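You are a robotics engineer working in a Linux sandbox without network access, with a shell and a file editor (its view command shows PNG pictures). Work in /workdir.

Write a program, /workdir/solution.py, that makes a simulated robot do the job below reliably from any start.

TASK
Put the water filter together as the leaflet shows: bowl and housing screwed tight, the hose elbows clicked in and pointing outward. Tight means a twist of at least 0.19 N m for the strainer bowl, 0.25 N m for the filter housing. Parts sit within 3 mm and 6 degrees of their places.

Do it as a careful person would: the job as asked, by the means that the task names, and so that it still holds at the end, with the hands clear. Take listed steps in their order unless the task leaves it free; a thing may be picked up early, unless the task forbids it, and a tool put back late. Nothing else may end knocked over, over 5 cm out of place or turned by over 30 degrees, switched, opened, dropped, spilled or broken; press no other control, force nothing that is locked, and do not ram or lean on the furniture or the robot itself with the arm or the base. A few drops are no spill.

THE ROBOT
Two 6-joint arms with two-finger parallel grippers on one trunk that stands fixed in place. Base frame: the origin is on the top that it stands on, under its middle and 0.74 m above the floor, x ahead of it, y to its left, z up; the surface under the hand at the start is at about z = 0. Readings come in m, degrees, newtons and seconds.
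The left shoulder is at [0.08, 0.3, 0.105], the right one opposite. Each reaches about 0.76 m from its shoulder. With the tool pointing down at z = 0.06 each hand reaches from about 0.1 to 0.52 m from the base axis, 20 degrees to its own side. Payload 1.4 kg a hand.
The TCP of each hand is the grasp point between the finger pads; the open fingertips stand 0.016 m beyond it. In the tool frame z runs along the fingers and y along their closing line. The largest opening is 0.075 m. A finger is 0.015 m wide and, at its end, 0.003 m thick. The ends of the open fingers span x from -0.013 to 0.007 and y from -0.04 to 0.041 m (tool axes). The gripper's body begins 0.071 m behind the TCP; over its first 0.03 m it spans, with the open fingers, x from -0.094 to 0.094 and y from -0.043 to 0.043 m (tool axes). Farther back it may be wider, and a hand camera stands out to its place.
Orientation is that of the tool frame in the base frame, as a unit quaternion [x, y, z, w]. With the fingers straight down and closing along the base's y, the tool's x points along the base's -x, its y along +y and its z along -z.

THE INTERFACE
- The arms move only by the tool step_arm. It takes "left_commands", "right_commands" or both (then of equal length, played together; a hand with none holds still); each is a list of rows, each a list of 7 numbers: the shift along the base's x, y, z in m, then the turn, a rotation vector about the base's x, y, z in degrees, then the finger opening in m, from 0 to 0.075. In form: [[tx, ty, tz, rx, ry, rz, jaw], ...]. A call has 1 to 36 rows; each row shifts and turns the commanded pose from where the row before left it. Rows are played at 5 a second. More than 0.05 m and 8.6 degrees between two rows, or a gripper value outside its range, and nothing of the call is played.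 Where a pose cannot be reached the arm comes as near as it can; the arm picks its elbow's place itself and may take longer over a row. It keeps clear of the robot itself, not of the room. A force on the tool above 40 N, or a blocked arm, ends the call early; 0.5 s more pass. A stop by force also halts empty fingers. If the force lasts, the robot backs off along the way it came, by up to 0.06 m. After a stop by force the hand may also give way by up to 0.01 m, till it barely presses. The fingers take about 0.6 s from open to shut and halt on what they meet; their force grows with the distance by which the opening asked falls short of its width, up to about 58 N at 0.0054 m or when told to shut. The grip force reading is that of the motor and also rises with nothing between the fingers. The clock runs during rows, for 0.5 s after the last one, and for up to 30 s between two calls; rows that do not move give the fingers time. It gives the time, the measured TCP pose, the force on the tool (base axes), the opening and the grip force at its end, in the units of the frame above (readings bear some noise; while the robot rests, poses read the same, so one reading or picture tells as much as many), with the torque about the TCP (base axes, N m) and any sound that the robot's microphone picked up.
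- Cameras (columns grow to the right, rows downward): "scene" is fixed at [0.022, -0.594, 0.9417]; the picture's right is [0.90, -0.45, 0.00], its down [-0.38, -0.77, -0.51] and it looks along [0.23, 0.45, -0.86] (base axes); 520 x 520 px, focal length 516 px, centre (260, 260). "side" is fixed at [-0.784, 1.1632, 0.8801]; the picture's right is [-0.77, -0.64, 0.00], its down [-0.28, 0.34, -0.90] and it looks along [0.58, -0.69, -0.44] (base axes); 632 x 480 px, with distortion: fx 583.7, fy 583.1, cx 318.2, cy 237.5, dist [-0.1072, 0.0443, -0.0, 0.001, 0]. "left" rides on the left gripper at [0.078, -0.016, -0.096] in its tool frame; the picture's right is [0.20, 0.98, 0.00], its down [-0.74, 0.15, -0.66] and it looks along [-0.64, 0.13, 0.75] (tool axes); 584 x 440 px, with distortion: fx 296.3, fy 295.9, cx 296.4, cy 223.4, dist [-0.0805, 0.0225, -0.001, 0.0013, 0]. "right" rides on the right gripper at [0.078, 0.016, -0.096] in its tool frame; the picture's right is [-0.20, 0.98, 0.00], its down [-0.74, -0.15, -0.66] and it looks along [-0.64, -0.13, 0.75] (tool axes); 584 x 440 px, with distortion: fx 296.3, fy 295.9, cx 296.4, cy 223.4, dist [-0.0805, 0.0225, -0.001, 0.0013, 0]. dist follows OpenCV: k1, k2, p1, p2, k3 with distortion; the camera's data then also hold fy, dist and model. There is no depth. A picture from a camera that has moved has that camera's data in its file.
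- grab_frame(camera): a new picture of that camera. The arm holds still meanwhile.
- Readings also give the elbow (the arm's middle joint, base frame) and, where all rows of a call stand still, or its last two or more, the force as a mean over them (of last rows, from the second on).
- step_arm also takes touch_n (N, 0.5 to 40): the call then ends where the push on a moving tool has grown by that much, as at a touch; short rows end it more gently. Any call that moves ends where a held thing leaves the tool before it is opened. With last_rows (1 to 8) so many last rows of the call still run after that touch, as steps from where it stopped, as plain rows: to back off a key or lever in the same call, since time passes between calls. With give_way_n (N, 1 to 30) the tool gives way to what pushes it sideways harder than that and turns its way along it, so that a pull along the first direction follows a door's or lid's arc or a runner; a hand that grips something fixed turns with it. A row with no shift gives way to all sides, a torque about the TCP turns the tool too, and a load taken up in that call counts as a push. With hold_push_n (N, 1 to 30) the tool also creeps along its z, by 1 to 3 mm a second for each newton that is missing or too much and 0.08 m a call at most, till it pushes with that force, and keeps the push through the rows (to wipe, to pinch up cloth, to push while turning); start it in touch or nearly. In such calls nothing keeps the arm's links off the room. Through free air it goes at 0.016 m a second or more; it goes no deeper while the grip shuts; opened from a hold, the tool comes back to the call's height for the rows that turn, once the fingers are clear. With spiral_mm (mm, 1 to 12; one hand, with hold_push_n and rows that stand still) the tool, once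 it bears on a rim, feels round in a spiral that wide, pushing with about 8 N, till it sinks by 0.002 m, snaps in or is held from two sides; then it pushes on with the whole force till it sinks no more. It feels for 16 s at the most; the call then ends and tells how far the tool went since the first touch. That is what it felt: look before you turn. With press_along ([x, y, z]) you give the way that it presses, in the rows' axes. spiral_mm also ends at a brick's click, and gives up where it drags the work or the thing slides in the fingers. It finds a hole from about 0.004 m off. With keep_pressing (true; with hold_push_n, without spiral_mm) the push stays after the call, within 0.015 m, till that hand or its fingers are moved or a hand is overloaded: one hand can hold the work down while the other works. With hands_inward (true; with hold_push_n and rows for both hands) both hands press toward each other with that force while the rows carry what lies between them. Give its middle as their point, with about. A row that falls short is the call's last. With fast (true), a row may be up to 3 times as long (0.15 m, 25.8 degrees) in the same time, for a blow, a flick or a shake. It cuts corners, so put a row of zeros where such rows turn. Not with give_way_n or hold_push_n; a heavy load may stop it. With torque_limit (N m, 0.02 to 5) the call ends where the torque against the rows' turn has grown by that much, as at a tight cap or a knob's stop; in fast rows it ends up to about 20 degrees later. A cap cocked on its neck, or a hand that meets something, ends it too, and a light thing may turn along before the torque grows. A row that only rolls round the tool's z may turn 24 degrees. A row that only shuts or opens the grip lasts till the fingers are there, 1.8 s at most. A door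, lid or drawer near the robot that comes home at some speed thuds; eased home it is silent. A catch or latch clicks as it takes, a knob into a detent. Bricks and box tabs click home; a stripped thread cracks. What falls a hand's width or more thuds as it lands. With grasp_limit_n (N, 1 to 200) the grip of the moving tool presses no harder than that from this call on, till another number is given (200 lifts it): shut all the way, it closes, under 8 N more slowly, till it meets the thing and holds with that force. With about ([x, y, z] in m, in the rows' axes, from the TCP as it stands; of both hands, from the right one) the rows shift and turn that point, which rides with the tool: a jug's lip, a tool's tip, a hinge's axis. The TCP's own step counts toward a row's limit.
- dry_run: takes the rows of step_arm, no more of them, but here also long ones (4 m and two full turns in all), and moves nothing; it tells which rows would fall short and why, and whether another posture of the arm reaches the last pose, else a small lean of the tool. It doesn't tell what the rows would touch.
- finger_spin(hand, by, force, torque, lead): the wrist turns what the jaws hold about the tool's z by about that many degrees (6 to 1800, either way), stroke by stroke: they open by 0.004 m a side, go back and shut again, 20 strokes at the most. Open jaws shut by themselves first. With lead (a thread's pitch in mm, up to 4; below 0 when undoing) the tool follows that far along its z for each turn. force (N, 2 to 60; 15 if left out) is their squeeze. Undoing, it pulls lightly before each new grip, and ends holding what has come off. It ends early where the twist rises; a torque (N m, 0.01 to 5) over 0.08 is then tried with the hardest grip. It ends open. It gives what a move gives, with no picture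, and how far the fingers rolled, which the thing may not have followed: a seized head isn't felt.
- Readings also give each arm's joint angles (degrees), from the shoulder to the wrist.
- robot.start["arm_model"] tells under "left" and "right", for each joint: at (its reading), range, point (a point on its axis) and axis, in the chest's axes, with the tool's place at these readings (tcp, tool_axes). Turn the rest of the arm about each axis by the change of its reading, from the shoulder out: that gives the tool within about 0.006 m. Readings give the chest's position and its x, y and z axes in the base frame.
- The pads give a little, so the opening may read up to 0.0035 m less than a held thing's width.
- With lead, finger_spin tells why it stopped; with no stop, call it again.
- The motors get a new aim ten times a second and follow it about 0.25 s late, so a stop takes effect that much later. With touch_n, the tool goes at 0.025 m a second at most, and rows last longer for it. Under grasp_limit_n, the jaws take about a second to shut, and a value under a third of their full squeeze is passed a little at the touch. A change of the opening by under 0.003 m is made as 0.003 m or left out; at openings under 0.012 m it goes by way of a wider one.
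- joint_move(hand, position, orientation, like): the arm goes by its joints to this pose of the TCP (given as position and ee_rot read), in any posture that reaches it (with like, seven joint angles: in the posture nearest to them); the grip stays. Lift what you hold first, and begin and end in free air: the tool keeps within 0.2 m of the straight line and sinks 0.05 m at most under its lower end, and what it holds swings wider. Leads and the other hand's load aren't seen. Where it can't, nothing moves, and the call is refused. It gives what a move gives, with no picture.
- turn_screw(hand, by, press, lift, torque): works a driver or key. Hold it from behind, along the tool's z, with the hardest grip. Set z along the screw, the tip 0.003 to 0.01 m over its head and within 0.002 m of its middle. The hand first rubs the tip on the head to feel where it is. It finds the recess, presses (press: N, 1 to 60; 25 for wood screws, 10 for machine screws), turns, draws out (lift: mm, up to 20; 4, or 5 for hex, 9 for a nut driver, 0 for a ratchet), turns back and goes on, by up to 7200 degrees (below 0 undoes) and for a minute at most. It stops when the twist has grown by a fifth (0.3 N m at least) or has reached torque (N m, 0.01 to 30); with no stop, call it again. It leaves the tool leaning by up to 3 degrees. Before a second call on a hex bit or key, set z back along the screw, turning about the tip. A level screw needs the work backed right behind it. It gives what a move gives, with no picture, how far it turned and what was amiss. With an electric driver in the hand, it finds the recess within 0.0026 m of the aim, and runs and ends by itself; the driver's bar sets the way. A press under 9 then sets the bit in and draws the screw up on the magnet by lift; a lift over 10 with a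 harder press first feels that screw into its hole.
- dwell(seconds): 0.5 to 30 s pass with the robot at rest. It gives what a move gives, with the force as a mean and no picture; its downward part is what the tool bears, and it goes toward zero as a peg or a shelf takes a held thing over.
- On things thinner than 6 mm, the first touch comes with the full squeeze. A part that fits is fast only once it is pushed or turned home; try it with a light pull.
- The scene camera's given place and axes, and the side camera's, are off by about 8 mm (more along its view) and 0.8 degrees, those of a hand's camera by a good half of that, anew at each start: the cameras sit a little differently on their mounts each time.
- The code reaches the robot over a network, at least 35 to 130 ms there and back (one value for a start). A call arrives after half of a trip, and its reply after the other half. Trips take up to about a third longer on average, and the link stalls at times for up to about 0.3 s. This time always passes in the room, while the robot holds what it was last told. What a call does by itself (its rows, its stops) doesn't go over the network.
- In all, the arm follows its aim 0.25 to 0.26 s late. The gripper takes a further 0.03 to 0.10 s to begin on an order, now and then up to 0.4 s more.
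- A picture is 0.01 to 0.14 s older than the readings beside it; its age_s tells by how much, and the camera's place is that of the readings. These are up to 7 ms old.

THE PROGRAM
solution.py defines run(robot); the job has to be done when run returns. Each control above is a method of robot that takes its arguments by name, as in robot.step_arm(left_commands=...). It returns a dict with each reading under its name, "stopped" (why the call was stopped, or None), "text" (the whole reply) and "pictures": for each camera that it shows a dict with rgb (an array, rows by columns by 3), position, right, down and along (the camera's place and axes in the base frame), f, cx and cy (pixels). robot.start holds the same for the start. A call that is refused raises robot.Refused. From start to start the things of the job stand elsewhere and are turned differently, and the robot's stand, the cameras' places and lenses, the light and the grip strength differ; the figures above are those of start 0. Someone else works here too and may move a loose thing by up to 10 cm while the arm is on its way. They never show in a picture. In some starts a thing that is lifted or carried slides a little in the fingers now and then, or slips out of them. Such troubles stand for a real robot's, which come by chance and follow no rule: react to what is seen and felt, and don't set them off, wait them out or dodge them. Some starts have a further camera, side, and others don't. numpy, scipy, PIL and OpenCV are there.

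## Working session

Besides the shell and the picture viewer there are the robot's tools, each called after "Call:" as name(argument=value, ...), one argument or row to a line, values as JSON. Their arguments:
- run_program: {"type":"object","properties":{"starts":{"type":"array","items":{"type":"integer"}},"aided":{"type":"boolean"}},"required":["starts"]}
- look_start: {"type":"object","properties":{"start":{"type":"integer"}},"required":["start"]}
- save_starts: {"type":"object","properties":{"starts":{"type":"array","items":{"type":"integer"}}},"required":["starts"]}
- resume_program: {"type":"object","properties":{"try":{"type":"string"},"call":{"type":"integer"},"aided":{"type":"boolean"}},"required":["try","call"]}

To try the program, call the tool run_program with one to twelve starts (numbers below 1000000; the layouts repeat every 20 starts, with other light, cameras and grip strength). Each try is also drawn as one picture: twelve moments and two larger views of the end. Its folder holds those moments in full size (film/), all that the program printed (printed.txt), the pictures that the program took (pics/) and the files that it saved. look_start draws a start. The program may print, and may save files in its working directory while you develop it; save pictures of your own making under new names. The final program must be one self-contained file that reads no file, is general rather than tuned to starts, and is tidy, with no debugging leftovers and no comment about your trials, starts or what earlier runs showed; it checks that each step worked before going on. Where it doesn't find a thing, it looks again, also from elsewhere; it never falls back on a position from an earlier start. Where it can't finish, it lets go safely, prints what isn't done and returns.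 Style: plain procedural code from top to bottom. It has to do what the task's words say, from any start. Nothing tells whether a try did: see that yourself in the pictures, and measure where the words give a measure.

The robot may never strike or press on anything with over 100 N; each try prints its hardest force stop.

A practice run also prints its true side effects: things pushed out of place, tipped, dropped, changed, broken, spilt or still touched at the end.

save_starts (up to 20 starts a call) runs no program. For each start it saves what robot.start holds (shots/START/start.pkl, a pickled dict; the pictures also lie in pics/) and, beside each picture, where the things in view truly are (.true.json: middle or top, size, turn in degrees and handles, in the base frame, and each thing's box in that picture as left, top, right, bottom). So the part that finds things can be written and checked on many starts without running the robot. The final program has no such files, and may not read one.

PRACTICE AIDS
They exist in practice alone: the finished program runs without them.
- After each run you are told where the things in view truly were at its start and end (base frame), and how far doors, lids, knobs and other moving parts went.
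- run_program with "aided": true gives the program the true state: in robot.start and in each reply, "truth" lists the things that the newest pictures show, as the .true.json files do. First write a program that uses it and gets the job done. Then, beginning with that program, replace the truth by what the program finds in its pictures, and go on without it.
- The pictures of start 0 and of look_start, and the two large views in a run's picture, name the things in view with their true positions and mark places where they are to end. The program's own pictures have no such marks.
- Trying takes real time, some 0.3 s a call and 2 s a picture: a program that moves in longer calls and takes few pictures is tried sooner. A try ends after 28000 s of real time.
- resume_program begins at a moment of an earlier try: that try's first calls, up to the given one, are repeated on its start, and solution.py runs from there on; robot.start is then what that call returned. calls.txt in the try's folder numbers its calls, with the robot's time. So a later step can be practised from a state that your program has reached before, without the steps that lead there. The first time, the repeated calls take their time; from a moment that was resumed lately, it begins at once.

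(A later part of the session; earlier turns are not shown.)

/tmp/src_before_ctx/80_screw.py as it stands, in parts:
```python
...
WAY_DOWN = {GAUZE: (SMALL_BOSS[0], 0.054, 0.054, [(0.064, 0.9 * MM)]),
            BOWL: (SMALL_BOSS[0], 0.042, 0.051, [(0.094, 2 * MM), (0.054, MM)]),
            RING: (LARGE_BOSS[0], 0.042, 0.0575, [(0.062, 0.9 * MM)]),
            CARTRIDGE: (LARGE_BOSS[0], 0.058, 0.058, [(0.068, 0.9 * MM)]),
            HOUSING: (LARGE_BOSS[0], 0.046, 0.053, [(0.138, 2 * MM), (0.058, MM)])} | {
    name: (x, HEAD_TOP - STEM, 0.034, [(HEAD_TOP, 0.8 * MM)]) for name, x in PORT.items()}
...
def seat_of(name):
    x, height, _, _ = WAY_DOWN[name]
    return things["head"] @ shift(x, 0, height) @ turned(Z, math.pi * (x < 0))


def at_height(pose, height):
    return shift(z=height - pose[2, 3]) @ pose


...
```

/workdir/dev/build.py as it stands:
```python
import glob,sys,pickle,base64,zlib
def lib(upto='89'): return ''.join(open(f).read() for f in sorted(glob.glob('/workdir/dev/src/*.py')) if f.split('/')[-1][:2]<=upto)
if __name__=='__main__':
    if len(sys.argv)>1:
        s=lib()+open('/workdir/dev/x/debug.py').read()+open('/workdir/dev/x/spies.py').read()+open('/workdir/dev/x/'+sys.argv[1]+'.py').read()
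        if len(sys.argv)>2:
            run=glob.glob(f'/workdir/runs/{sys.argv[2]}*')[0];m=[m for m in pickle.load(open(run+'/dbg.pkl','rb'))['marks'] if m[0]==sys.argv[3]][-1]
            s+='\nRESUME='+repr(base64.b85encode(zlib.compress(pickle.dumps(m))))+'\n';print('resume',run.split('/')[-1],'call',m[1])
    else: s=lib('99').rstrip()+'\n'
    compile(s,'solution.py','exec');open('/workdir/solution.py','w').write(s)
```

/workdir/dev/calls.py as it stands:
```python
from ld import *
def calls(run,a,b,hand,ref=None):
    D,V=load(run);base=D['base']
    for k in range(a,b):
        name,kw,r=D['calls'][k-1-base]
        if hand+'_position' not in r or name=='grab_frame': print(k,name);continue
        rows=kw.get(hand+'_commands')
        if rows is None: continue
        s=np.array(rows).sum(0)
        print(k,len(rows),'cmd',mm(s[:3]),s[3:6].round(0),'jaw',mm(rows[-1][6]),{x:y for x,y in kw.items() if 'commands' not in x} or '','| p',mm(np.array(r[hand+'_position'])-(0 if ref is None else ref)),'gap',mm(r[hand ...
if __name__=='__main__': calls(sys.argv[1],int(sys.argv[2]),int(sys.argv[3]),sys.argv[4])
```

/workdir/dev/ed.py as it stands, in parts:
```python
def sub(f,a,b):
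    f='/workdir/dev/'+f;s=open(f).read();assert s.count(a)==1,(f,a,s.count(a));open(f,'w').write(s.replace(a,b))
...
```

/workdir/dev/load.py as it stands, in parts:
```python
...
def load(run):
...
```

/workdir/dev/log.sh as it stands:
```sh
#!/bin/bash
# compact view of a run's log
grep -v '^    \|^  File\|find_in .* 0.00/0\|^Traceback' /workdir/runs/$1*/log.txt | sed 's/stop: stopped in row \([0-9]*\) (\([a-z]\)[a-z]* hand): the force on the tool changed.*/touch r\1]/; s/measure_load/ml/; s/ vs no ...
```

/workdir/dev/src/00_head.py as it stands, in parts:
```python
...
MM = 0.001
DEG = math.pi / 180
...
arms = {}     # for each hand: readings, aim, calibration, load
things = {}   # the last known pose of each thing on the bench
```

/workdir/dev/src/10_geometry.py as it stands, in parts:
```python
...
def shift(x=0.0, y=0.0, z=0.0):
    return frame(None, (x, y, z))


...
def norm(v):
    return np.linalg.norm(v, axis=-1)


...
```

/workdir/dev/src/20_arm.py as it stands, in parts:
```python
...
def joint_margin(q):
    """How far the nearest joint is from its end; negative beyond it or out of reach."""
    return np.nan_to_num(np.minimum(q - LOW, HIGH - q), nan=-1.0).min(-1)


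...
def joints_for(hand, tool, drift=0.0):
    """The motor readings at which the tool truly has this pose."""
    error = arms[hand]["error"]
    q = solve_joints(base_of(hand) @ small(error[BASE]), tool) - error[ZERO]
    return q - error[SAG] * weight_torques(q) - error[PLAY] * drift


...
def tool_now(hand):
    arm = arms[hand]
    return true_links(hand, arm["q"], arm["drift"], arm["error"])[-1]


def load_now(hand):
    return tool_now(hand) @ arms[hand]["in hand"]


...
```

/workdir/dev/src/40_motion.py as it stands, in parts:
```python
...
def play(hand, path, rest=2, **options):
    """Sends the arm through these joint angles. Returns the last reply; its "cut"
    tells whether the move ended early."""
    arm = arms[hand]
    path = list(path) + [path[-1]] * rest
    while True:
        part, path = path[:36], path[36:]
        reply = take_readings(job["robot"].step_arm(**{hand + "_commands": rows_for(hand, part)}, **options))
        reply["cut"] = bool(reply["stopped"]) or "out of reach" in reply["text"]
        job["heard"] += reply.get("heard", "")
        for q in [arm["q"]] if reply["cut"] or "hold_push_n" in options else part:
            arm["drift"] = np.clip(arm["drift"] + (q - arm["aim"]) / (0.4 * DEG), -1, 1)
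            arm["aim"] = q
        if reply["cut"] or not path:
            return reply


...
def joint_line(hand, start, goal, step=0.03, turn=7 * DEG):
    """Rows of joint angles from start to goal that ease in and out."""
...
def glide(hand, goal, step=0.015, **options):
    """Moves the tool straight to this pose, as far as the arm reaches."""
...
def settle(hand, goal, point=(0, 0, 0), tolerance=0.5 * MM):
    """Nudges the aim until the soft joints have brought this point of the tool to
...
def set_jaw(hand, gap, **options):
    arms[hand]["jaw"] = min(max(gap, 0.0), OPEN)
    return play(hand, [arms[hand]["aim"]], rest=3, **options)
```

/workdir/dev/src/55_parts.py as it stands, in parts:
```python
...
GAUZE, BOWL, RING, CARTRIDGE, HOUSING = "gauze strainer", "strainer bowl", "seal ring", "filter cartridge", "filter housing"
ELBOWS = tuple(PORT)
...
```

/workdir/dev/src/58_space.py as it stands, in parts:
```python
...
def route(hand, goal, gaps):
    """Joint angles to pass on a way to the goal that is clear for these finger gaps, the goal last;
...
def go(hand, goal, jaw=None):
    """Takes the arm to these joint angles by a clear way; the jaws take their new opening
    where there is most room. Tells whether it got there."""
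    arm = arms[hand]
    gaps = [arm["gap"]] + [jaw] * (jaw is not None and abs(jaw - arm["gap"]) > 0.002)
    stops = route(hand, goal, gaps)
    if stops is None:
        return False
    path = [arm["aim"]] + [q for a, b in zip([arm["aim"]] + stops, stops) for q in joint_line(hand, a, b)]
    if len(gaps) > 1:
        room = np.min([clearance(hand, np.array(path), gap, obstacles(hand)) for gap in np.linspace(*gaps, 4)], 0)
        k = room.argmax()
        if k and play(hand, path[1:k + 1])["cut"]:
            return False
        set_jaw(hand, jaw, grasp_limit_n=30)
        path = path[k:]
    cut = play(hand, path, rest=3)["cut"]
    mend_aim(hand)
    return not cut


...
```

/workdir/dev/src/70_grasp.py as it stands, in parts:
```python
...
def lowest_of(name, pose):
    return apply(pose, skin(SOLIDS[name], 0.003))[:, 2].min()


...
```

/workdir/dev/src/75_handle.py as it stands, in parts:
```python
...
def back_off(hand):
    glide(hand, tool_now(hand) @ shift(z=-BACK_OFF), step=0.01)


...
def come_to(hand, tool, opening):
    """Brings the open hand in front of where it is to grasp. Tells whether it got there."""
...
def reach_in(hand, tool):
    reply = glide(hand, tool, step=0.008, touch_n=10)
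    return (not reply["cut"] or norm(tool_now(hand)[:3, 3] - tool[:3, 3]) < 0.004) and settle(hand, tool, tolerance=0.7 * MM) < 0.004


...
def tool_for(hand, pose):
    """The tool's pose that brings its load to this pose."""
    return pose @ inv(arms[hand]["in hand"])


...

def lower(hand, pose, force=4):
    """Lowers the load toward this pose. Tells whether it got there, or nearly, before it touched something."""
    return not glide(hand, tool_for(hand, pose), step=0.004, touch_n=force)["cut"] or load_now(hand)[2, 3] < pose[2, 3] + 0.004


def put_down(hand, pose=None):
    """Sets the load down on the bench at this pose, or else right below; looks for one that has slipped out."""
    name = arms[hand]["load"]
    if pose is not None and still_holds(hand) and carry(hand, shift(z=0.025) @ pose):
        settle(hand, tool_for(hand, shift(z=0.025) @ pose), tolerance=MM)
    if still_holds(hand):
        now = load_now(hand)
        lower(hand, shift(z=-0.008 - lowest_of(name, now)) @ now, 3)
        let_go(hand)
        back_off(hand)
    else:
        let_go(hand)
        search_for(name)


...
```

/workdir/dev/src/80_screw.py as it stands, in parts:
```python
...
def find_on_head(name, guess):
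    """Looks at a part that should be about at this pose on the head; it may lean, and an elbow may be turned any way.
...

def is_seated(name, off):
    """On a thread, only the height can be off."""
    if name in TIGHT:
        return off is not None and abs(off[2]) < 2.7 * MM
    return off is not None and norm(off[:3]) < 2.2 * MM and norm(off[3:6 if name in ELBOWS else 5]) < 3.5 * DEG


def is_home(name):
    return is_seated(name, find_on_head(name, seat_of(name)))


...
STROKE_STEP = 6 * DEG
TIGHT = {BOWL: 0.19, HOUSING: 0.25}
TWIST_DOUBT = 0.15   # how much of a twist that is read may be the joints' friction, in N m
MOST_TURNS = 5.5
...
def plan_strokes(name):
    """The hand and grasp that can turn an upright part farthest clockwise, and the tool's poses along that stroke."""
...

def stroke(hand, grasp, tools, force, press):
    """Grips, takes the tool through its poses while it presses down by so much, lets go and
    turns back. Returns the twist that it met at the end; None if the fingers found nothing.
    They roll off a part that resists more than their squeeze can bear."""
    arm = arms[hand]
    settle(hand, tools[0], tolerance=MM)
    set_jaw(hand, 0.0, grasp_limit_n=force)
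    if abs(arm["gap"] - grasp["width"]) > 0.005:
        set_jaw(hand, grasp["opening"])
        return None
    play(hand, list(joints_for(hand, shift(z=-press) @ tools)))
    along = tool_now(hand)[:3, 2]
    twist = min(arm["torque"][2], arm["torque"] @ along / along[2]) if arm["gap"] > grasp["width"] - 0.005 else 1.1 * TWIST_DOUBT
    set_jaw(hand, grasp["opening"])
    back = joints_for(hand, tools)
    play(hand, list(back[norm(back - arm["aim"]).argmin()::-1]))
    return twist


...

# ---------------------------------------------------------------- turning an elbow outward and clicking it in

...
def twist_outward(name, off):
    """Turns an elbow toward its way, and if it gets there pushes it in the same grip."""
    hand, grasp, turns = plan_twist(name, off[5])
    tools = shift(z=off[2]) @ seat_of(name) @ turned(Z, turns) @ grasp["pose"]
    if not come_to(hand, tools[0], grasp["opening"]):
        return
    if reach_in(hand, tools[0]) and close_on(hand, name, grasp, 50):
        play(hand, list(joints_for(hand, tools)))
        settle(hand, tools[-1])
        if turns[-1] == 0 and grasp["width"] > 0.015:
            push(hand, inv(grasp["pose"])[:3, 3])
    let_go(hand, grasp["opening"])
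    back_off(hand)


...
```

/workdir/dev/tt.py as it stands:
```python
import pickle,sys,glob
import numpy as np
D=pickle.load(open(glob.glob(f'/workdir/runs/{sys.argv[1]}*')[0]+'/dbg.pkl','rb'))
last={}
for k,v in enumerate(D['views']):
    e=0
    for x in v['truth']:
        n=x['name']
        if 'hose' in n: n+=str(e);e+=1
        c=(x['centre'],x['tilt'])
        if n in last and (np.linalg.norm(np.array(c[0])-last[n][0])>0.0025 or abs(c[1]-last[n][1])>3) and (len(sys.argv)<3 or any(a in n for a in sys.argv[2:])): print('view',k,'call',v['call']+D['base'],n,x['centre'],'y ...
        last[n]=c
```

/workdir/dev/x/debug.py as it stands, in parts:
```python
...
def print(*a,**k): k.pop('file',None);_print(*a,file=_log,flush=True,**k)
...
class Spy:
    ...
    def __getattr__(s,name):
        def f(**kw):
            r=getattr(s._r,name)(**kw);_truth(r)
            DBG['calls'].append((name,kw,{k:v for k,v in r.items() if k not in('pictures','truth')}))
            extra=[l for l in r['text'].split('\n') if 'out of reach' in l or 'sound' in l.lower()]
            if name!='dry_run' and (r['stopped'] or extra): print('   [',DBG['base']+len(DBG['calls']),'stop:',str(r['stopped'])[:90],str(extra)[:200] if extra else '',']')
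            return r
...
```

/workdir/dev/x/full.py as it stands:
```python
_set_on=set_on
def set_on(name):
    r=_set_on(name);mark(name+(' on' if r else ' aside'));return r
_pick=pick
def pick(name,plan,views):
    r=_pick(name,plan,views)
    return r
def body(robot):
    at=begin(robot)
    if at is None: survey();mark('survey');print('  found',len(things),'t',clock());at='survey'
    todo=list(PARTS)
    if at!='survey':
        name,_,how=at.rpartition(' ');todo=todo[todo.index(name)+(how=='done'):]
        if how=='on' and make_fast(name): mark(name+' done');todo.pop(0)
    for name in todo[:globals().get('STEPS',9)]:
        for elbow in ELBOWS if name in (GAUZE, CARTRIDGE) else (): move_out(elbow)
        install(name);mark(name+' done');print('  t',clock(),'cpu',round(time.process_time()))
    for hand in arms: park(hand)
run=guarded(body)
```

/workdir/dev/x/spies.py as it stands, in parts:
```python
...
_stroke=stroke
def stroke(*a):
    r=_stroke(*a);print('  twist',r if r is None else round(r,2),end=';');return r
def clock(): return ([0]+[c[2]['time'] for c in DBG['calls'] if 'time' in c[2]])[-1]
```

```bash
cd /workdir/dev; ./log.sh 038_start16 | tail -22; grep -A30 Traceback /workdir/runs/038_start16/log.txt | grep -v '^  File\|\^\^' | tail -12; python3 calls.py 038_start16 322 332 left;  for r in 54 35 38 23 24; do echo "--- $r"; ./log.sh 038_start$r 150 | grep -v 'ml True\|close_on True\|^ t \|== mark\|bring_down True' ; done
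```

```text
 ml True [53, 54] [-1.5 0.5 -0.9] [ 0.6 0.2 -0. ]
 ml True [55, 56] [-1.7 0.6 0.4] [ 0.7 -0.8 -0. ]
 sink [][-0.2 -1.1 1.9]
 bring_down True at [-0.2 -1.1 1.9]
== mark gauze on call 192 view 57
 find_on_head gauze [-0.4 -1. -0.3] [-0.4 0.8 -0. ]
== mark gauze done call 197 view 59
 t 523.3 cpu 81
 find_open_end [(59, 0.0), (60, 0.0), (61, 2.3), (62, 2.7)]
 plan_for bowl left merit 0.61 lean 68 w48
 close_on True gap 46.6 force 33.4
 ml True [64, 65, 66] [0.4 0. 1.7] [-0.1 0.3 0. ]
 ml True [67, 68, 69] [ 0. -0.7 1.9] [-0.8 -0.3 -0. ]
 sink [][ 0.1 -1. 6.9]
 bring_down True at [ 0.1 -1. 6.9]
== mark bowl on call 256 view 70
 find_on_head bowl [ 0.2 -0.1 7.5] [-0.6 -0.1 0. ]
 plan_strokes left 26 lean 8.0
 twist 0.07; twist 0.04; twist 0.04; twist 0.03; twist -0.03; twist 0.01; twist 0.06; twist 0.25; [ 317 stop: stopped in row 15 (left hand): the held thing left the tool; the commanded pose is now the ]
 twist 0.17; [ 323 stop: stopped in row 27 (left hand): the held thing left the tool; the commanded pose is now the ]
 twist 0.17; [ 329 stop: stopped in row 20 (left hand): the held thing left the tool; the commanded pose is now the ]
Refused: row 1 steps farther than a row can; nothing moved
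Traceback (most recent call last):
322 4 cmd [0. 0. 0.] [0. 0. 0.] jaw 0.0 {'grasp_limit_n': 20.16} | p [350.1  90.8  98.9] gap 46.8 g 16.7 F [0.54, -0.27, 0.59] T [0.03, 0.06, -0.03]  
323 28 cmd [-7.2  8.1 -3.3] [   1.  -10. -150.] jaw 0.0  | p [351.7 130.1  98.9] gap 26.2 g 0.6 F [-1.5, 1.8, -0.2] T [0.02, 0.01, 0.02]  STOP
324 4 cmd [0. 0. 0.] [0. 0. 0.] jaw 64.0  | p [351.9 127.8  98.5] gap 64.2 g 0.1 F [0.46, -0.14, 0.36] T [0.02, -0.01, 0.05]  
325 28 cmd [ -2.1 -38.7   0.6] [ -8.  12. 147.] jaw 64.0  | p [349.3  85.9  97.8] gap 64.2 g 0.1 F [0.73, -0.58, 0.1] T [-0.01, 0.03, 0.02]  
326 2 cmd [0.6 6.  1.7] [-1.  1.  1.] jaw 64.0  | p [349.8  90.6  98.9] gap 64.2 g 0.0 F [1.1, -0.8, 0.7] T [-0.06, 0.01, 0.02]  
327 2 cmd [0.1 0.9 0.4] [-0.  0. -0.] jaw 64.0  | p [350.1  92.   98.9] gap 64.2 g 0.0 F [0.6, -0.5, -0.8] T [-0.02, -0.01, 0.01]  
328 4 cmd [0. 0. 0.] [0. 0. 0.] jaw 0.0 {'grasp_limit_n': 24.192} | p [350.3  91.5  99.6] gap 46.8 g 23.0 F [0.23, -0.42, 0.23] T [0.08, 0.06, -0.01]  
329 28 cmd [-6.1  3.  -4.7] [   1.  -10. -150.] jaw 0.0  | p [329.3 132.4  99.9] gap 0.0 g 0.3 F [1.8, -1.0, -0.1] T [0.05, 0.0, 0.02]  STOP
330 4 cmd [0. 0. 0.] [0. 0. 0.] jaw 64.0  | p [330.6 128.2  99.1] gap 64.2 g 0.0 F [0.15, 0.31, 0.46] T [0.04, 0.01, 0.01]  
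--- 54
 found 11 t 323.2
 plan_for gauze left merit 0.91 lean -12 w26
 sink [][0.5 0.1 0.6]
 find_on_head gauze [ 0.4 -0.3 -0. ] [-0.4 -0.7 0. ]
 find_open_end [(39, -0.0), (40, -0.0), (41, 0.7), (42, 1.0), (43, 1.7), (44, 2.8)]
 plan_for bowl left merit 0.51 lean -79 w48
 sink [][-0.5 -0.6 7.1]
 find_on_head bowl [0. 0. 7.7] [-0. 0. 0.]
 plan_strokes left 26 lean 8.0
 twist 0.04; twist 0.07; twist 0.0; twist 0.05; twist 0.03; twist -0.03; twist 0.05; twist 0.05; twist 0.24; twist 0.22; twist 0.31; twist 0.36; find_
 plan_for seal ring right merit 0.89 lean -15 w5
 settle 2.8mm 8 calls
 [ 344 touch r4]
 find_on_head seal ring [ 0. 0.4 -0.6] [ 0.3 -0.1 0. ]
 plan_for cartridge right merit 0.85 lean -24 w38
 sink [][-0.7 -0.4 0.1]
 [ 404 stop: None ['left hand out of reach, approached as far as the arm can: row 18 (row 18: the arm would meet the other arm; short by 0.009 m and 2
 go FAILED after 1
 find_on_head cartridge [ 0.4 -0.6 -0.7] [-0.1 -0.4 -0. ]
 find_open_end [(76, 0.0), (77, 0.0), (78, 0.3), (79, 3.0), (80, 3.0)]
 plan_for housing right merit 0.71 lean 58 w57
 settle 2.6mm 8 calls
 sink [][0.1 1.5 7.1]
 find_on_head housing [-0.3 0.2 7.2] [ 0.5 -0.2 -0. ]
 plan_strokes left 16 lean 16.0
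 twist 0.05; twist -0.03; twist -0.01; twist 0.03; twist 0.03; twist 0.02; twist -0.05; twist 0.01; twist 0.03; twist 0.03; twist -0.06; twist -0.04; 
 plan_for green elbow left merit 0.46 lean 75 w20 RELAY to [0.53 0.28 0.01] z[-0.5 -0.9 0. ]
 [ 592 touch r10]
 plan_for green elbow left merit 0.68 lean 50 w48
 sink [][ 0. -0.4 11.9]
 find_on_head green elbow [-0.1 0.1 0.8] [ 0.2 -0.2 107.3]
 plan_twist left 107.3..0.0 w20 lean -20.0
 push True 5
 find_on_head green elbow [-0.1 -0. -0.3] [-0.2 0.5 0.4]
 plan_for orange elbow left merit 0.15 lean 75 w12 RELAY to [0.22 0.25 0.01] z[-0.5 -0.9 0. ]
 [ 704 touch r8]
 plan_for orange elbow right merit 0.70 lean 50 w48
 sink [][-0.3 -0.2 10.5]
 find_on_head orange elbow [-0.1 0.1 0.9] [ -0.3 -0.2 -71.2]
 plan_twist right -71.2..-17.8 w11 lean -30.1
 find_on_head orange elbow [-0.4 0. 0.8] [ 0.4 0.5 -16.6]
 plan_twist right -16.6..-5.5 w11 lean -20.0
 find_on_head orange elbow [-0.3 -0. 0.7] [ 0.4 0.4 -5.8]
 plan_twist left -5.8..0.0 w48 lean -12.0
 push True 4
 find_on_head orange elbow [-0.2 -0. -0.3] [ 0.1 0.2 -0.1]
--- 35
 found 11 t 373.0
 plan_for gauze left merit 0.92 lean -12 w26
 sink [][-0.3 0.1 0.6]
 find_on_head gauze [-0.1 0.4 -0.4] [ 0.6 -0.5 0. ]
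 find_open_end [(56, -0.0), (57, -0.0), (58, 0.0), (59, 0.5), (60, 3.0), (61, 1.4)]
 plan_for bowl left merit 0.52 lean -79 w48
 settle 2.7mm 8 calls
 sink [][-1.5 -1.6 11.4]
 [ 230 stop: stopped in row 3 (left hand): it sank and bears again, or is held from two sides; the comm ]
 sink ['spiral_mm'][-0.1 -3.2 7.2]
 find_on_head bowl [-0. -0. 7.7] [-0.4 0. -0. ]
 plan_strokes left 26 lean 8.0
 twist 0.0; twist 0.05; twist 0.06; twist -0.02; twist 0.04; twist -0.02; twist 0.06; twist 0.4; find_on_head bowl [-0. -0.1 -0.7] [ 1.2 1.1 -45.3]
 plan_for seal ring right merit 0.84 lean -15 w5
 [ 321 touch r5]
 find_on_head seal ring [ 0.7 -0. -0.7] [-0.4 -0.4 0. ]
 plan_for cartridge left merit 0.86 lean -24 w38
 settle 4.1mm 8 calls
 sink [][ 0.4 0.3 -0.2]
 find_on_head cartridge [-0.8 0.6 -0.5] [-0. 0.9 -0. ]
 find_open_end [(93, 0.0), (94, 3.0), (95, 3.0), (96, 3.0)]
 plan_for housing left merit 0.68 lean 50 w57
 sink [][-0.6 -0.1 6.8]
 find_on_head housing [-0.1 -0.3 7. ] [ 0.2 0.7 90. ]
 plan_strokes left 12 lean 16.0
 twist -0.06; twist -0.06; twist 0.03; twist 0.01; twist -0.02; twist 0.01; twist 0.05; twist 0.04; twist -0.03; twist 0.11; twist 0.02; twist 0.08; t
 plan_for green elbow left merit 0.24 lean 90 w29 RELAY to [0.26 0.08 0.01] z[-0.9 0.5 0. ]
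 [ 620 touch r10]
 plan_for green elbow left merit 0.67 lean 50 w48
 [ 634 stop: None ["left hand out of reach, approached as far as the arm can: row 2 (row 2: the arm would meet the robot's body; short by 0.004 m and 
 pick FAILED
 plan_for green elbow left merit 0.56 lean 58 w48
 sink [][-0.3 -0.2 11.3]
 find_on_head green elbow [ 0. -0.3 0.3] [ -0.1 0.2 104.7]
 plan_twist left 104.7..0.0 w20 lean -20.0
 push True 4
 find_on_head green elbow [ 0.1 -0. -0.6] [-0.2 0.4 1.1]
 plan_for orange elbow left merit 0.52 lean 90 w20 RELAY to [0.25 0.28 0.01] z[-0.5 -0.9 0. ]
 [ 723 touch r9]
 plan_for orange elbow right merit 0.70 lean 50 w48
 sink [][-0.9 -0.1 10.9]
 find_on_head orange elbow [-0.1 0.2 0.9] [ 0.3 0.2 -73.1]
 plan_twist right -73.1..0.0 w48 lean -0.0
 push True 4
 find_on_head orange elbow [-0.4 -0.1 -0.5] [-0. 0.5 0.7]
--- 38
 found 11 t 351.0
 [ 127 touch r10]
 move_out orange elbow 28 calls
 plan_for gauze left merit 0.92 lean -12 w26
 sink [][-0. -0.5 0.6]
 find_on_head gauze [-0.3 -0.2 -0.1] [-0.2 -0.2 0. ]
 find_open_end [(56, -0.0), (57, -0.0), (58, 0.7), (59, 2.2), (60, 1.4), (61, 0.0), (62, 0.0)]
 plan_for bowl left merit 0.69 lean -68 w48
 sink [][ 0.3 -0.8 7.7]
 find_on_head bowl [-0. 0. 7.7] [ 0.3 0.4 -0. ]
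 plan_strokes left 26 lean 8.0
 twist 0.07; twist 0.0; twist -0.02; twist 0.05; twist 0.01; twist 0.06; twist 0.03; twist 0.32; twist 0.32; [ 297 stop: stopped in row 23 (left hand)
 twist 0.17; twist 0.17; twist 0.51; find_on_head bowl [ 0.1 -0.1 -0.3] [ 0.6 -0. 0. ]
 plan_for seal ring left merit 0.88 lean -15 w5
 find_on_head seal ring [-0.1 0.6 -0.7] [ 0.4 -0.4 0. ]
 plan_for cartridge left merit 0.86 lean -24 w38
 sink [][1. 0.7 0.3]
 find_on_head cartridge [-0.1 -0.2 -0.8] [-0.6 0.1 0. ]
 find_open_end [(88, -0.0), (89, -0.0), (90, 3.0), (91, 3.0)]
 plan_for housing right merit 0.64 lean -79 w57
 sink [][-0.2 0.8 7.3]
 find_on_head housing [ 0.9 -0.1 6.8] [-0.4 -0.4 0. ]
 plan_strokes left 12 lean 16.0
 twist 0.04; twist 0.01; twist 0.06; twist 0.05; twist 0.05; twist -0.02; twist 0.06; twist 0.08; twist 0.03; twist 0.04; twist 0.05; twist 0.02; twis
 plan_for green elbow left merit 0.35 lean -90 w11 RELAY to [0.35 0.32 0.01] z[-0.9 0.5 0. ]
 [ 596 touch r10]
 plan_for green elbow left merit 0.67 lean 50 w48
 sink [][-1. -0.4 16.5]
 [ 635 stop: stopped in row 3 (left hand): it sank and bears again, or is held from two sides; the comm ]
 sink ['spiral_mm'][-1.9 -0.2 1.2]
 find_on_head green elbow [ 0.1 -0. 0.8] [ 0. 0.2 107.2]
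 plan_twist left 107.2..0.0 w20 lean -20.0
 push True 5
 find_on_head green elbow [-0.1 0.2 -0.4] [ 0.3 0.6 -0.2]
 plan_for orange elbow right merit 0.69 lean 50 w48
 settle 4.0mm 0 calls
 sink [][-1. 1.2 13.9]
 find_on_head orange elbow [ 0. -0.1 1. ] [ 0.2 -0.2 -85.6]
 plan_twist left -85.6..-74.2 w20 lean 40.0
 find_on_head orange elbow [0.1 0. 0.6] [ -0.4 -0.2 -74.3]
 plan_twist right -74.3..0.0 w48 lean -0.0
 push True 4
 find_on_head orange elbow [-0.1 0. -0.3] [-0.1 -0.3 0.7]
--- 23
 found 11 t 318.8
 plan_for gauze left merit 0.96 lean -0 w26
 sink [][ 0.2 0. -0.1]
 find_on_head gauze [ 0.1 0.8 -0.5] [ 1.1 0.2 -0. ]
 find_open_end [(40, 0.0), (41, -0.0), (42, 2.1), (43, 2.2)]
 plan_for bowl left merit 0.45 lean 42 w48
 sink [][-0.2 -1.2 10.2]
 find_on_head bowl [-0.1 0.3 7.6] [0.2 0. 0. ]
 plan_strokes left 26 lean 0.0
 twist -0.05; twist 0.07; twist -0.0; twist 0.03; twist 0.02; twist 0.01; twist 0.05; twist 0.51; find_on_head bowl [ 0.6 -0.7 0.9] [-1. -0.9 0.2]
 plan_for seal ring left merit 0.85 lean -15 w5
 find_on_head seal ring [-0.9 0.2 -0.6] [-0.2 -0.6 0. ]
 plan_for cartridge left merit 0.90 lean -12 w38
 sink [][ 0.2 1.1 -0.2]
 find_on_head cartridge [ 0.7 -0.3 -0.4] [-0.7 -0.3 0. ]
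 find_open_end [(79, 0.0), (80, 0.0), (81, 3.0), (82, 3.0)]
 plan_for housing right merit 0.43 lean -101 w57 RELAY to [ 0.42 -0.18 0.03] z[-0. -1. 0.]
 [ 399 touch r10]
 plan_for housing right merit 0.73 lean -48 w57
 [ 428 touch r3]
 [ 435 touch r2]
 bring_down False at [ 4.4 -3.7 95.8]
 sink [][0.2 0.1 7.2]
 find_on_head housing [0.1 0.1 7.2] [-0. -0.9 0. ]
 plan_strokes left 21 lean 16.0
 twist 0.01; twist 0.04; twist -0.01; twist -0.03; twist -0.0; twist 0.03; twist 0.02; twist 0.04; twist 0.12; twist 0.24; twist 0.4; twist 0.4; twist
 plan_for green elbow left merit 0.44 lean -90 w47 RELAY to [0.46 0.37 0.01] z[-0. -1. 0.]
 [ 569 touch r10]
 plan_for green elbow left merit 0.67 lean 50 w48
 sink [][ 0.3 -0.7 14.2]
 find_on_head green elbow [0. 0.1 0.9] [ -0. 0.1 118.1]
 plan_twist left 118.1..0.0 w48 lean -0.0
 push True 5
 find_on_head green elbow [-0.2 -0.1 -0.1] [-0.4 0.2 -1.3]
 plan_for orange elbow left merit 0.58 lean -58 w48
 go FAILED after 0
 [ 672 touch r12]
 set_aside done
 plan_for orange elbow right merit 0.71 lean 50 w48
 sink [][-0.9 -0.4 16. ]
 sink ['spiral_mm'][-3.7 -3.7 1.2]
 find_on_head orange elbow [-0.5 -0.2 1.2] [ -0.9 0.5 -173.4]
 plan_twist left -173.4..-143.5 w11 lean -23.0
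 find_on_head orange elbow [-0.1 -0.1 1.1] [ 0.1 -0.5 -141.8]
 plan_twist left -141.8..0.0 w48 lean -0.0
 push True 4
 find_on_head orange elbow [-0.1 -0. 0.1] [-0.2 0.1 -0.2]
--- 24
 found 11 t 308.5
 plan_for gauze left merit 0.92 lean -12 w26
 sink [][-0.3 -0.5 0.8]
 find_on_head gauze [ 0.7 -3.2 -0.3] [-4.1 -0.2 0. ]
 plan_for gauze right merit 0.92 lean -12 w26
 sink [][-0. -0.7 -0.1]
 find_on_head gauze [ 0.3 -0.9 0.1] [ 1.1 -2.2 -135.3]
 find_open_end [(47, -0.0), (48, 0.0), (49, 1.6), (50, 2.0), (51, 3.0)]
 plan_for bowl left merit 0.54 lean -79 w48
 settle 2.0mm 8 calls
 settle 2.2mm 8 calls
 sink [][-1.6 -1.4 11.7]
 [ 259 stop: stopped in row 3 (left hand): it sank and bears again, or is held from two sides; the comm ]
 sink ['spiral_mm'][-1.8 -2.9 12.8]
 sink [][-3.8 -2.5 14. ]
 sink ['spiral_mm'][-3. -8.1 11.9]
 bring_down False at [-3. -8.1 11.9]
 sink [][-0.2 -0.3 7.5]
 find_on_head bowl [-0.2 0.1 7.5] [-0.1 0.3 0. ]
 plan_strokes right 24 lean 16.0
 twist -0.02; twist -0.04; twist 0.05; twist -0.02; twist 0.04; twist -0.06; twist 0.01; twist 0.35; find_on_head bowl [-1.4 -0.7 0.2] [-0.9 1.3 0.1]
 plan_for seal ring right merit 0.90 lean -0 w5
 find_on_head seal ring [-0.5 -0.5 -0.5] [-0.3 0.7 -0. ]
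 plan_for cartridge right merit 0.90 lean -12 w38
 sink [][ 0.4 0.5 -0. ]
 find_on_head cartridge [ 0.6 -0.7 -0.7] [-0.4 -0.1 -0. ]
 find_open_end [(99, 0.0), (100, 0.0), (101, 3.0), (102, 3.0)]
 plan_for housing right merit 0.42 lean -101 w57 RELAY to [ 0.45 -0.18 0.03] z[-0. -1. 0.]
 [ 509 touch r8]
 plan_for housing right merit 0.75 lean -48 w57
 sink [][-0.9 0.3 10.3]
 [ 557 stop: stopped in row 3 (right hand): it sank and bears again, or is held from two sides; the com ]
 sink ['spiral_mm'][-0.7 -0. 7.1]
 find_on_head housing [ 0.1 -0.4 6.9] [-0.9 -0.2 0. ]
 plan_strokes right 17 lean 16.0
 twist -0.04; twist 0.01; twist -0.01; twist -0.05; twist 0.02; twist 0.01; twist 0.05; twist -0.01; twist -0.03; twist 0.0; twist 0.02; twist 0.27; t
 plan_for green elbow right merit 0.40 lean -90 w47 RELAY to [ 0.21 -0.11 0.01] z[-1. 0. 0.]
 [ 679 touch r10]
 plan_for green elbow left merit 0.64 lean 50 w48
 sink [][-0.4 -0.7 11.1]
 find_on_head green elbow [-0.1 -0.4 0.9] [-0.6 -0.4 77. ]
 plan_twist left 77.0..0.0 w20 lean -20.0
 push True 5
 find_on_head green elbow [-0.1 0.1 -0.5] [0.4 0.3 1.4]
 plan_for orange elbow left merit 0.50 lean 90 w20 RELAY to [0.21 0.11 0.01] z[-1. 0. 0.]
 [ 790 touch r10]
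 plan_for orange elbow right merit 0.69 lean 50 w48
 sink [][ 0.4 1. 11.4]
 find_on_head orange elbow [-0.1 0.4 0.6] [ 0.4 0.5 -96.3]
 plan_twist right -96.3..-17.0 w48 lean 12.0
 find_on_head orange elbow [-0.2 0.1 1.5] [ 0.1 0.3 -18. ]
 plan_twist right -18.0..0.0 w20 lean 40.0
 push True 4
 find_on_head orange elbow [-0.5 0.3 0.1] [ 0.5 0.5 -0. ]Traceback (most recent call last):
  File "/workdir/dev/calls.py", line 11, in <module>
    if __name__=='__main__': calls(sys.argv[1],int(sys.argv[2]),int(sys.argv[3]),sys.argv[4])
                             ~~~~~^^^^^^^^^^^^^^^^^^^^^^^^^^^^^^^^^^^^^^^^^^^^^^^^^^^^^^^^^^^
  File "/workdir/dev/calls.py", line 5, in calls
    name,kw,r=D['calls'][k-1-base]
              ~~~~~~~~~~^^^^^^^^^^
IndexError: list index out of range
```

```bash
cd /workdir/dev; ./log.sh 038_start23 | sed -n '/plan_for housing right merit 0.73/,/mark housing on/p'; python3 tt.py 038_start23 housing cartridge; python3 calls.py 038_start23 420 437 right | cut -c1-170; for r in 54 35 38 23 24; do ./log.sh 038_start$r 900 | grep -o 'twist [-0-9.N]*;\|stop: stopped in row [0-9]* ([a-z ]*): the held' | sed 's/twist //; s/stop: stopped in row/X/; s/ (.*//' | tr -d '\n'; echo; done
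```

```text
 plan_for housing right merit 0.73 lean -48 w57
 close_on True gap 55.6 force 45.5
 [ 428 touch r3]
 ml True [87, 88] [ 0.2 0.5 -0. ] [-0. 0.2 0. ]
 [ 435 touch r2]
 bring_down False at [ 4.4 -3.7 95.8]
 ml True [89, 90] [-0. 0. -0.5] [ 0.1 0.1 -0. ]
 ml True [91, 92] [ 0.1 0.3 -0.1] [ 0.3 0.5 -0. ]
 sink [][0.2 0.1 7.2]
 bring_down True at [0.2 0.1 7.2]
== mark housing on call 461 view 93
view 73 call 331 filter cartridge [0.35, 0.155, 0.118] yaw 24.0 tilt 1
view 77 call 363 filter cartridge [0.35, 0.155, 0.098] yaw 24.0 tilt 0
view 84 call 407 filter housing [0.426, -0.232, 0.029] yaw 180.0 tilt 90
view 87 call 431 filter housing [0.35, 0.155, 0.195] yaw -103.0 tilt 1
view 91 call 448 filter housing [0.35, 0.155, 0.117] yaw -103.0 tilt 0
view 93 call 465 filter housing [0.35, 0.155, 0.103] yaw -104.0 tilt 0
view 95 call 545 filter housing [0.35, 0.155, 0.095] yaw -105.0 tilt 0
420 2 cmd [-0.  -0.7 -0. ] [ 0.  0. -0.] jaw 73.0  | p [ 420.9 -261.4   26. ] gap 72.9 g 0.0 F [1.2, 0.2, 0.7] T [0.0, 0.01, 0.01]  
421 2 cmd [-0.  -0.7 -0. ] [ 0.  0. -0.] jaw 73.0  | p [ 420.2 -262.3   26.3] gap 72.9 g 0.2 F [0.4, -0.6, -1.2] T [0.03, -0.01, 0.01]  
422 2 cmd [ 0.4 -0.2 -0.2] [-0.  0. -0.] jaw 73.0  | p [ 420.2 -262.3   26.2] gap 72.9 g 0.0 F [0.2, -0.4, -0.1] T [-0.01, -0.01, 0.0]  
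423 4 cmd [0. 0. 0.] [0. 0. 0.] jaw 0.0 {'grasp_limit_n': 45} | p [ 420.6 -262.9   27. ] gap 55.6 g 45.0 F [-0.21, 0.41, 0.11] T [0.0, 0.01, 0.0]  
424 3 cmd [0. 0. 0.] [0. 0. 0.] jaw 0.0  | p [ 420.6 -262.9   27. ] gap 55.6 g 45.5 F [-0.32, 0.15, 0.08] T [0.01, 0.01, -0.04]  
425 6 cmd [ 0.1  0.2 39.9] [-0. -0. -0.] jaw 0.0  | p [ 420.8 -262.4   62.5] gap 55.6 g 45.1 F [-0.04, 0.01, -1.34] T [0.0, -0.01, 0.0]  
426 36 cmd [-76.4 423.  173.8] [ -18. -104.  122.] jaw 0.0  | p [343.6 155.2 235.4] gap 55.6 g 45.0 F [-0.7, -1.7, -1.6] T [-0.01, 0.01, 0.0]  
427 2 cmd [0. 0. 0.] [0. 0. 0.] jaw 0.0  | p [343.6 155.2 235.5] gap 55.6 g 45.4 F [-0.2, -0.8, -1.18] T [-0.02, -0.03, 0.0]  
428 4 cmd [-0.4  4.4  0.6] [ 1. -1.  0.] jaw 0.0 {'touch_n': 4} | p [343.9 157.8 231.5] gap 55.6 g 45.0 F [-0.2, -0.2, -0.6] T [0.01, 0.01, -0.02]  STOP
429 2 cmd [-0.6  1.7  4.6] [ 1. -1. -0.] jaw 0.0  | p [344.3 159.7 231.6] gap 55.6 g 45.7 F [0.8, 0.0, -0.8] T [0.01, -0.03, -0.01]  
430 2 cmd [-1.2 -0.1  4.6] [ 1. -0. -0.] jaw 0.0  | p [343.3 160.  235.1] gap 55.6 g 45.3 F [0.6, 0.2, -1.5] T [0.0, 0.0, 0.01]  
431 grab_frame
433 grab_frame
435 22 cmd [  0.3   0.2 -79.4] [ 0. -0.  0.] jaw 0.0 {'touch_n': 4} | p [341.7 157.5 230.3] gap 55.6 g 44.9 F [-1.6, -1.8, -2.1] T [0.02, -0.01, -0.01]  STOP
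436 4 cmd [ 0.  -0.   9.2] [-0.  0.  0.] jaw 0.0  | p [342.2 157.1 239.9] gap 55.6 g 44.4 F [-1.1, -1.52, -2.09] T [0.05, -0.02, -0.01]  
0.04;0.07;0.0;0.05;0.03;-0.03;0.05;0.05;0.24;0.22;0.31;0.36;0.05;-0.03;-0.01;0.03;0.03;0.02;-0.05;0.01;0.03;0.03;-0.06;-0.04;0.32;0.36;0.46;
0.0;0.05;0.06;-0.02;0.04;-0.02;0.06;0.4;-0.06;-0.06;0.03;0.01;-0.02;0.01;0.05;0.04;-0.03;0.11;0.02;0.08;0.01;0.06;0.04;0.03;0.16;0.21;0.31;0.38;0.47;
0.07;0.0;-0.02;0.05;0.01;0.06;0.03;0.32;0.32;X 230.17;0.17;0.51;0.04;0.01;0.06;0.05;0.05;-0.02;0.06;0.08;0.03;0.04;0.05;0.02;0.08;-0.06;0.01;0.03;0.14;0.2;0.23;0.44;
-0.05;0.07;-0.0;0.03;0.02;0.01;0.05;0.51;0.01;0.04;-0.01;-0.03;-0.0;0.03;0.02;0.04;0.12;0.24;0.4;0.4;0.56;
-0.02;-0.04;0.05;-0.02;0.04;-0.06;0.01;0.35;-0.04;0.01;-0.01;-0.05;0.02;0.01;0.05;-0.01;-0.03;0.0;0.02;0.27;0.36;0.4;
```

```bash
cd /workdir/dev; cat > /tmp/e5.py <<'EOF'
import sys; sys.path.insert(0,'/workdir/dev')
from ed import *
cut('src/80_screw.py','def is_seated(','def is_home(','''def is_seated(name, off):
    """What is on a thread or a spigot can be off in height only."""
    if off is None:
        return False
    if name == RING or name in ELBOWS:
        return norm(off[:3]) < 2.2 * MM and norm(off[3:5 if name == RING else 6]) < 3.5 * DEG
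    return abs(off[2]) < 2.5 * MM and norm(off[:2]) < 5 * MM


''')
cut('src/80_screw.py','def stroke(','# ---------------------------------------------------------------- turning an elbow','''def stroke(hand, grasp, tools, force, press, **options):
    """Grips, takes the tool through its poses while it presses down by so much, lets go and turns back.
    Returns how many turns it made and the twist that it met at the end; None if the fingers lost the part."""
    arm, way = arms[hand], joints_for(hand, tools)
    settle(hand, tools[0], tolerance=MM)
    set_jaw(hand, 0.0, grasp_limit_n=force)
    if abs(arm["gap"] - grasp["width"]) < 0.005:
        play(hand, joints_for(hand, shift(z=-press) @ tools), **options)
    if abs(arm["gap"] - grasp["width"]) > 0.005:
        set_jaw(hand, arm["gap"] + 0.004)
        return None
    along, reached = tool_now(hand)[:3, 2], norm(way - arm["aim"]).argmin()
    twist = min(arm["torque"][2], arm["torque"] @ along / along[2])
    set_jaw(hand, grasp["opening"])
    play(hand, way[reached::-1])
    return reached * STROKE_STEP / (2 * math.pi), twist


def screw_on(name, hand, grasp, tools):
    """Runs a part down its thread in long strokes, and once it resists, tightens it in short ones: in a long
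    one the fingers would roll off. Their squeeze limits the twist: they slip, and grip a little harder each time.
    Returns whether the part is tight, and how many turns it ran."""
    force, turns, resists, tight = 14, 0, False, False
    for _ in range(60 if reach_in(hand, tools[0]) else 0):
        result = stroke(hand, grasp, tools[:5], force, 2.5 * MM) if resists else stroke(hand, grasp, tools, force, 2.5 * MM, torque_limit=0.15)
        if result is None or turns > MOST_TURNS:
            break
        made, twist = result
        if twist > TIGHT[name] + TWIST_DOUBT:
            tight = True
            break
        turns += 0 if resists else made
        force = min(force * (1.15 if twist > TWIST_DOUBT else 1), 50)
        resists = twist > 0.7 * TWIST_DOUBT or not resists and made * 2 * math.pi < (len(tools) - 2) * STROKE_STEP
    back_off(hand)
    return tight, turns


def screw_tight(name):
    """Screws a part on if it stands on its thread; one that binds too high up, or never takes, is
    undone and begun again. Tells whether it is tight and home."""
    for _ in range(4):
        off = find_on_head(name, at_height(seat_of(name), WAY_DOWN[name][2]))
        if off is None or norm(off[:2]) > 4 * MM or norm(off[3:5]) > 5 * DEG:
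            break
        things[name] = shift(z=off[2]) @ seat_of(name)
        hand, grasp, tools = plan_strokes(name)
        if not come_to(hand, tools[0], grasp["opening"]):
            continue
        tight, turns = screw_on(name, hand, grasp, tools)
        if tight and is_home(name):
            return True
        if (tight or turns > MOST_TURNS) and come_to(hand, tools[-1], grasp["opening"]) and reach_in(hand, tools[-1]):
            for _ in range(math.ceil(3.5 * 2 * math.pi / ((len(tools) - 1) * STROKE_STEP))):
                if stroke(hand, grasp, tools[::-1], 45, 0.0) is None:
                    break
            back_off(hand)
    return False


''')
sub('src/40_motion.py','''    path = list(path) + [path[-1]] * rest
''','''    path = [q for a, b in zip([arm["aim"], *path], path) for q in joint_line(hand, a, b, 0.045, 8 * DEG)] + [path[-1]] * rest
''')
sub('src/58_space.py','''    stops = route(hand, goal, gaps)
''','''    stops = route(hand, goal, gaps) if joint_margin(goal) > 0 else None
''')
cut('src/75_handle.py','def lower(','def put_down(','''def lower(hand, pose, beyond=0.0):
    """Lowers the load to this pose, or by so much beyond. Tells whether it got there, or nearly, before it
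    touched something. The joints' friction can feel like a touch, but doesn't come again."""
    for force in (3.5, 5, 6):
        cut = glide(hand, tool_for(hand, shift(z=-beyond) @ pose), step=0.004, touch_n=force)["cut"]
        if not cut or load_now(hand)[2, 3] < pose[2, 3] + 0.004:
            return True
    return False


''')
sub('src/75_handle.py','lower(hand, shift(z=-0.008 - lowest_of(name, now)) @ now, 3)','lower(hand, shift(z=-lowest_of(name, now)) @ now, 0.008)')
sub('src/80_screw.py','play(hand, list(joints_for(hand, tools)))','play(hand, joints_for(hand, tools))')
sub('x/spies.py',"""def stroke(*a):
    r=_stroke(*a);print('  twist',r if r is None else round(r,2),end=';');return r""","""def stroke(*a,**k):
    r=_stroke(*a,**k);print(' ',r if r is None else f'{r[0]*360:.0f}:{r[1]:.2f}',end='');return r""")
sub('x/debug.py',"if name!='dry_run' and (r['stopped'] or extra)","if name!='dry_run' and (r['stopped'] and 'torque' not in r['stopped'] or extra)")
EOF
python3 /tmp/e5.py; (echo "STEPS=0"; cat x/full.py) > x/one.py; python3 build.py one 038_start16 'strainer bowl on'
```

```text
resume 038_start16 call 256
```

Call:
resume_program(
  try="038_start16",
  call=256,
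  aided=true,
)

```text
start 16: the program ran to its end; ended at 970 s after 147 calls; force stops 0; side effects: none; picture: runs/039_start16/film.png
truly, at the start (base frame, m): gauze strainer middle [0.574, 0.352, 0.02], turned 0.0 degrees; seal ring middle [0.302, -0.267, 0.02], turned 112.0 degrees; filter cartridge middle [0.428, -0.302, 0.04], turned 19.0 degrees; strainer bowl middle [0.296, 0.264, 0.024], turned 172.0 degrees; filter housing middle [0.517, -0.329, 0.029], turned -93.0 degrees; hose elbow middle [0.268, 0.141, 0.013], turned 121.0 degrees; hose elbow middle [0.286, 0.449, 0.008], turned 108.0 degrees; seal rest middle [0.302, -0.267, 0.009], turned -68.0 degrees; elbow block middle [0.425, 0.34, 0.013], turned -90.0 degrees; filter leaflet middle [0.591, -0.012, 0.133], turned -90.0 degrees
truly, at the end (base frame, m): gauze strainer middle [0.351, 0.098, 0.074], turned -56.0 degrees; seal ring middle [0.302, -0.267, 0.02], turned 112.0 degrees; filter cartridge middle [0.428, -0.302, 0.04], turned 19.0 degrees; strainer bowl middle [0.35, 0.098, 0.071], turned -174.0 degrees; filter housing middle [0.517, -0.329, 0.029], turned -93.0 degrees; hose elbow middle [0.268, 0.141, 0.013], turned 121.0 degrees; hose elbow middle [0.286, 0.449, 0.008], turned 108.0 degrees; seal rest middle [0.302, -0.267, 0.009], turned -68.0 degrees; elbow block middle [0.425, 0.34, 0.013], turned -90.0 degrees
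```

```bash
cd /workdir/dev; ./log.sh 039_start16 600; python3 - <<'EOF'
import pickle
D=pickle.load(open('/workdir/runs/039_start16/dbg.pkl','rb'))
for k,(n,kw,r) in enumerate(D['calls']):
    if r.get('stopped'): print(k+1+D['base'],r['stopped'])
print(len(D['calls'])+D['base'])
EOF
python3 build.py one 038_start35 'filter housing on'
```

```text
 find_on_head bowl [ 0. -0.1 7.5] [-0.2 -0.2 0. ]
 plan_strokes left 26 lean 8.0
 24:-0.06 24:0.01 150:0.02 150:-0.05 0:-0.05 24:-0.00 150:0.02 150:0.03 150:0.04 18:-0.05 24:-0.01 150:-0.01 24:-0.02 24:0.06 18:-0.20 24:0.19 24:0.24 24:0.27 24:0.29 24:0.45 find_on_head bowl [-0.7 0.1 -0.3] [1.2 1.9 0. ]
== mark bowl done call 402 view 4
272 stopped in row 7 (left hand): the torque grew by the amount asked; the commanded pose is now the measured one
298 stopped in row 28 (left hand): the torque grew by the amount asked; the commanded pose is now the measured one
303 stopped in row 4 (left hand): the torque grew by the amount asked; the commanded pose is now the measured one
329 stopped in row 5 (left hand): the torque grew by the amount asked; the commanded pose is now the measured one
347 stopped in row 8 (left hand): the torque grew by the amount asked; the commanded pose is now the measured one
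356 stopped in row 5 (left hand): the torque grew by the amount asked; the commanded pose is now the measured one
403
resume 038_start35 call 461
```

```bash
cd /workdir/dev; sed -i 's/torque_limit=0.15/torque_limit=0.22/' src/80_screw.py; python3 build.py one 038_start35 'filter housing on'
```

```text
resume 038_start35 call 461
```

Call:
resume_program(
  try="038_start35",
  call=461,
  aided=true,
)

```text
start 35: the program ran to its end; ended at 1521 s after 154 calls; force stops 0; side effects: none; picture: runs/040_start35/film.png
truly, at the start (base frame, m): gauze strainer middle [0.465, 0.238, 0.02], turned 22.0 degrees; seal ring middle [0.322, -0.211, 0.02], turned 78.0 degrees; filter cartridge middle [0.218, -0.206, 0.04], turned 5.0 degrees; strainer bowl middle [0.306, 0.46, 0.024], turned -9.0 degrees; filter housing middle [0.481, 0.024, 0.029], turned 66.0 degrees; hose elbow middle [0.424, 0.135, 0.008], turned 39.0 degrees; hose elbow middle [0.238, 0.328, 0.008], turned -65.0 degrees; elbow block middle [0.425, 0.39, 0.013], turned -90.0 degrees; seal rest middle [0.322, -0.211, 0.009], turned -102.0 degrees; filter leaflet middle [0.671, 0.123, 0.133], turned -91.0 degrees
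truly, at the end (base frame, m): gauze strainer middle [0.35, 0.148, 0.074], turned 7.0 degrees; seal ring middle [0.35, 0.054, 0.044], turned 158.0 degrees; filter cartridge middle [0.351, 0.055, 0.098], turned 33.0 degrees; strainer bowl middle [0.35, 0.148, 0.071], turned -172.0 degrees; filter housing middle [0.35, 0.055, 0.095], turned -152.0 degrees; hose elbow middle [0.424, 0.135, 0.008], turned 39.0 degrees; hose elbow middle [0.238, 0.328, 0.008], turned -65.0 degrees; elbow block middle [0.425, 0.39, 0.013], turned -90.0 degrees; seal rest middle [0.322, -0.21, 0.009], turned -102.0 degrees
```

```bash
cd /workdir/dev; ./log.sh 040_start35 600; python3 calls.py 039_start16 366 396 left | grep -v 'jaw 64' | cut -c1-190
```

```text
 find_on_head housing [ 0.5 -0.5 7.5] [ 0.1 -0.2 45. ]
 plan_strokes left 12 lean 16.0
 66:0.03 66:0.06 66:0.04 66:0.02 66:0.02 66:0.04 66:0.02 66:0.01 66:0.08 66:0.01 66:0.00 66:0.06 66:-0.01 66:0.00 66:0.07 66:-0.02 66:0.07 12:-0.02 24:0.26 24:0.18 24:0.34 24:0.39 24:0.32 24:0.64 find_on_head housing [-0.1 0.8 -0.4] [ 0.7 0.3 -0. ]
== mark housing done call 612 view 4
370 4 cmd [0. 0. 0.] [0. 0. 0.] jaw 0.0 {'grasp_limit_n': 16.099999999999998} | p [349.8  90.6  99.1] gap 46.8 g 13.9 F [-0.14, 0.2, 0.71] T [0.05, 0.01, 0.03]  
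371 7 cmd [-1.7 -0.1 -3. ] [  0.  -2. -24.] jaw 0.0  | p [349.8  90.4  98.9] gap 46.8 g 14.2 F [0.63, 0.0, 0.95] T [0.04, 0.13, 0.25]  
375 4 cmd [0. 0. 0.] [0. 0. 0.] jaw 0.0 {'grasp_limit_n': 18.514999999999997} | p [350.6  91.5  98.9] gap 46.8 g 17.1 F [0.08, -0.58, -0.01] T [0.03, 0.02, 0.05]  
376 7 cmd [-2.2 -0.8 -2.9] [  0.  -1. -24.] jaw 0.0  | p [349.8  90.6  98. ] gap 46.8 g 17.1 F [-0.48, -0.19, 0.0] T [0.05, 0.11, 0.28]  
383 4 cmd [0. 0. 0.] [0. 0. 0.] jaw 0.0 {'grasp_limit_n': 21.292249999999996} | p [349.9  90.7  96.6] gap 46.8 g 18.0 F [0.34, 0.08, 0.3] T [0.04, 0.11, 0.0]  
384 7 cmd [-2.   1.  -1.8] [  0.  -2. -23.] jaw 0.0  | p [349.9  90.5  96.3] gap 46.8 g 17.0 F [0.23, -0.3, -0.31] T [-0.05, -0.03, 0.29]  
393 4 cmd [0. 0. 0.] [0. 0. 0.] jaw 0.0 {'grasp_limit_n': 24.486087499999993} | p [350.3  91.4  97. ] gap 46.8 g 22.8 F [-0.37, 0.09, 0.11] T [-0.07, -0.19, -0.05]  
394 7 cmd [-2.8  0.1 -1.4] [  0.  -2. -24.] jaw 0.0  | p [350.   90.4  96.9] gap 46.8 g 23.1 F [-0.47, 0.07, -0.02] T [-0.12, 0.09, 0.45]  
```

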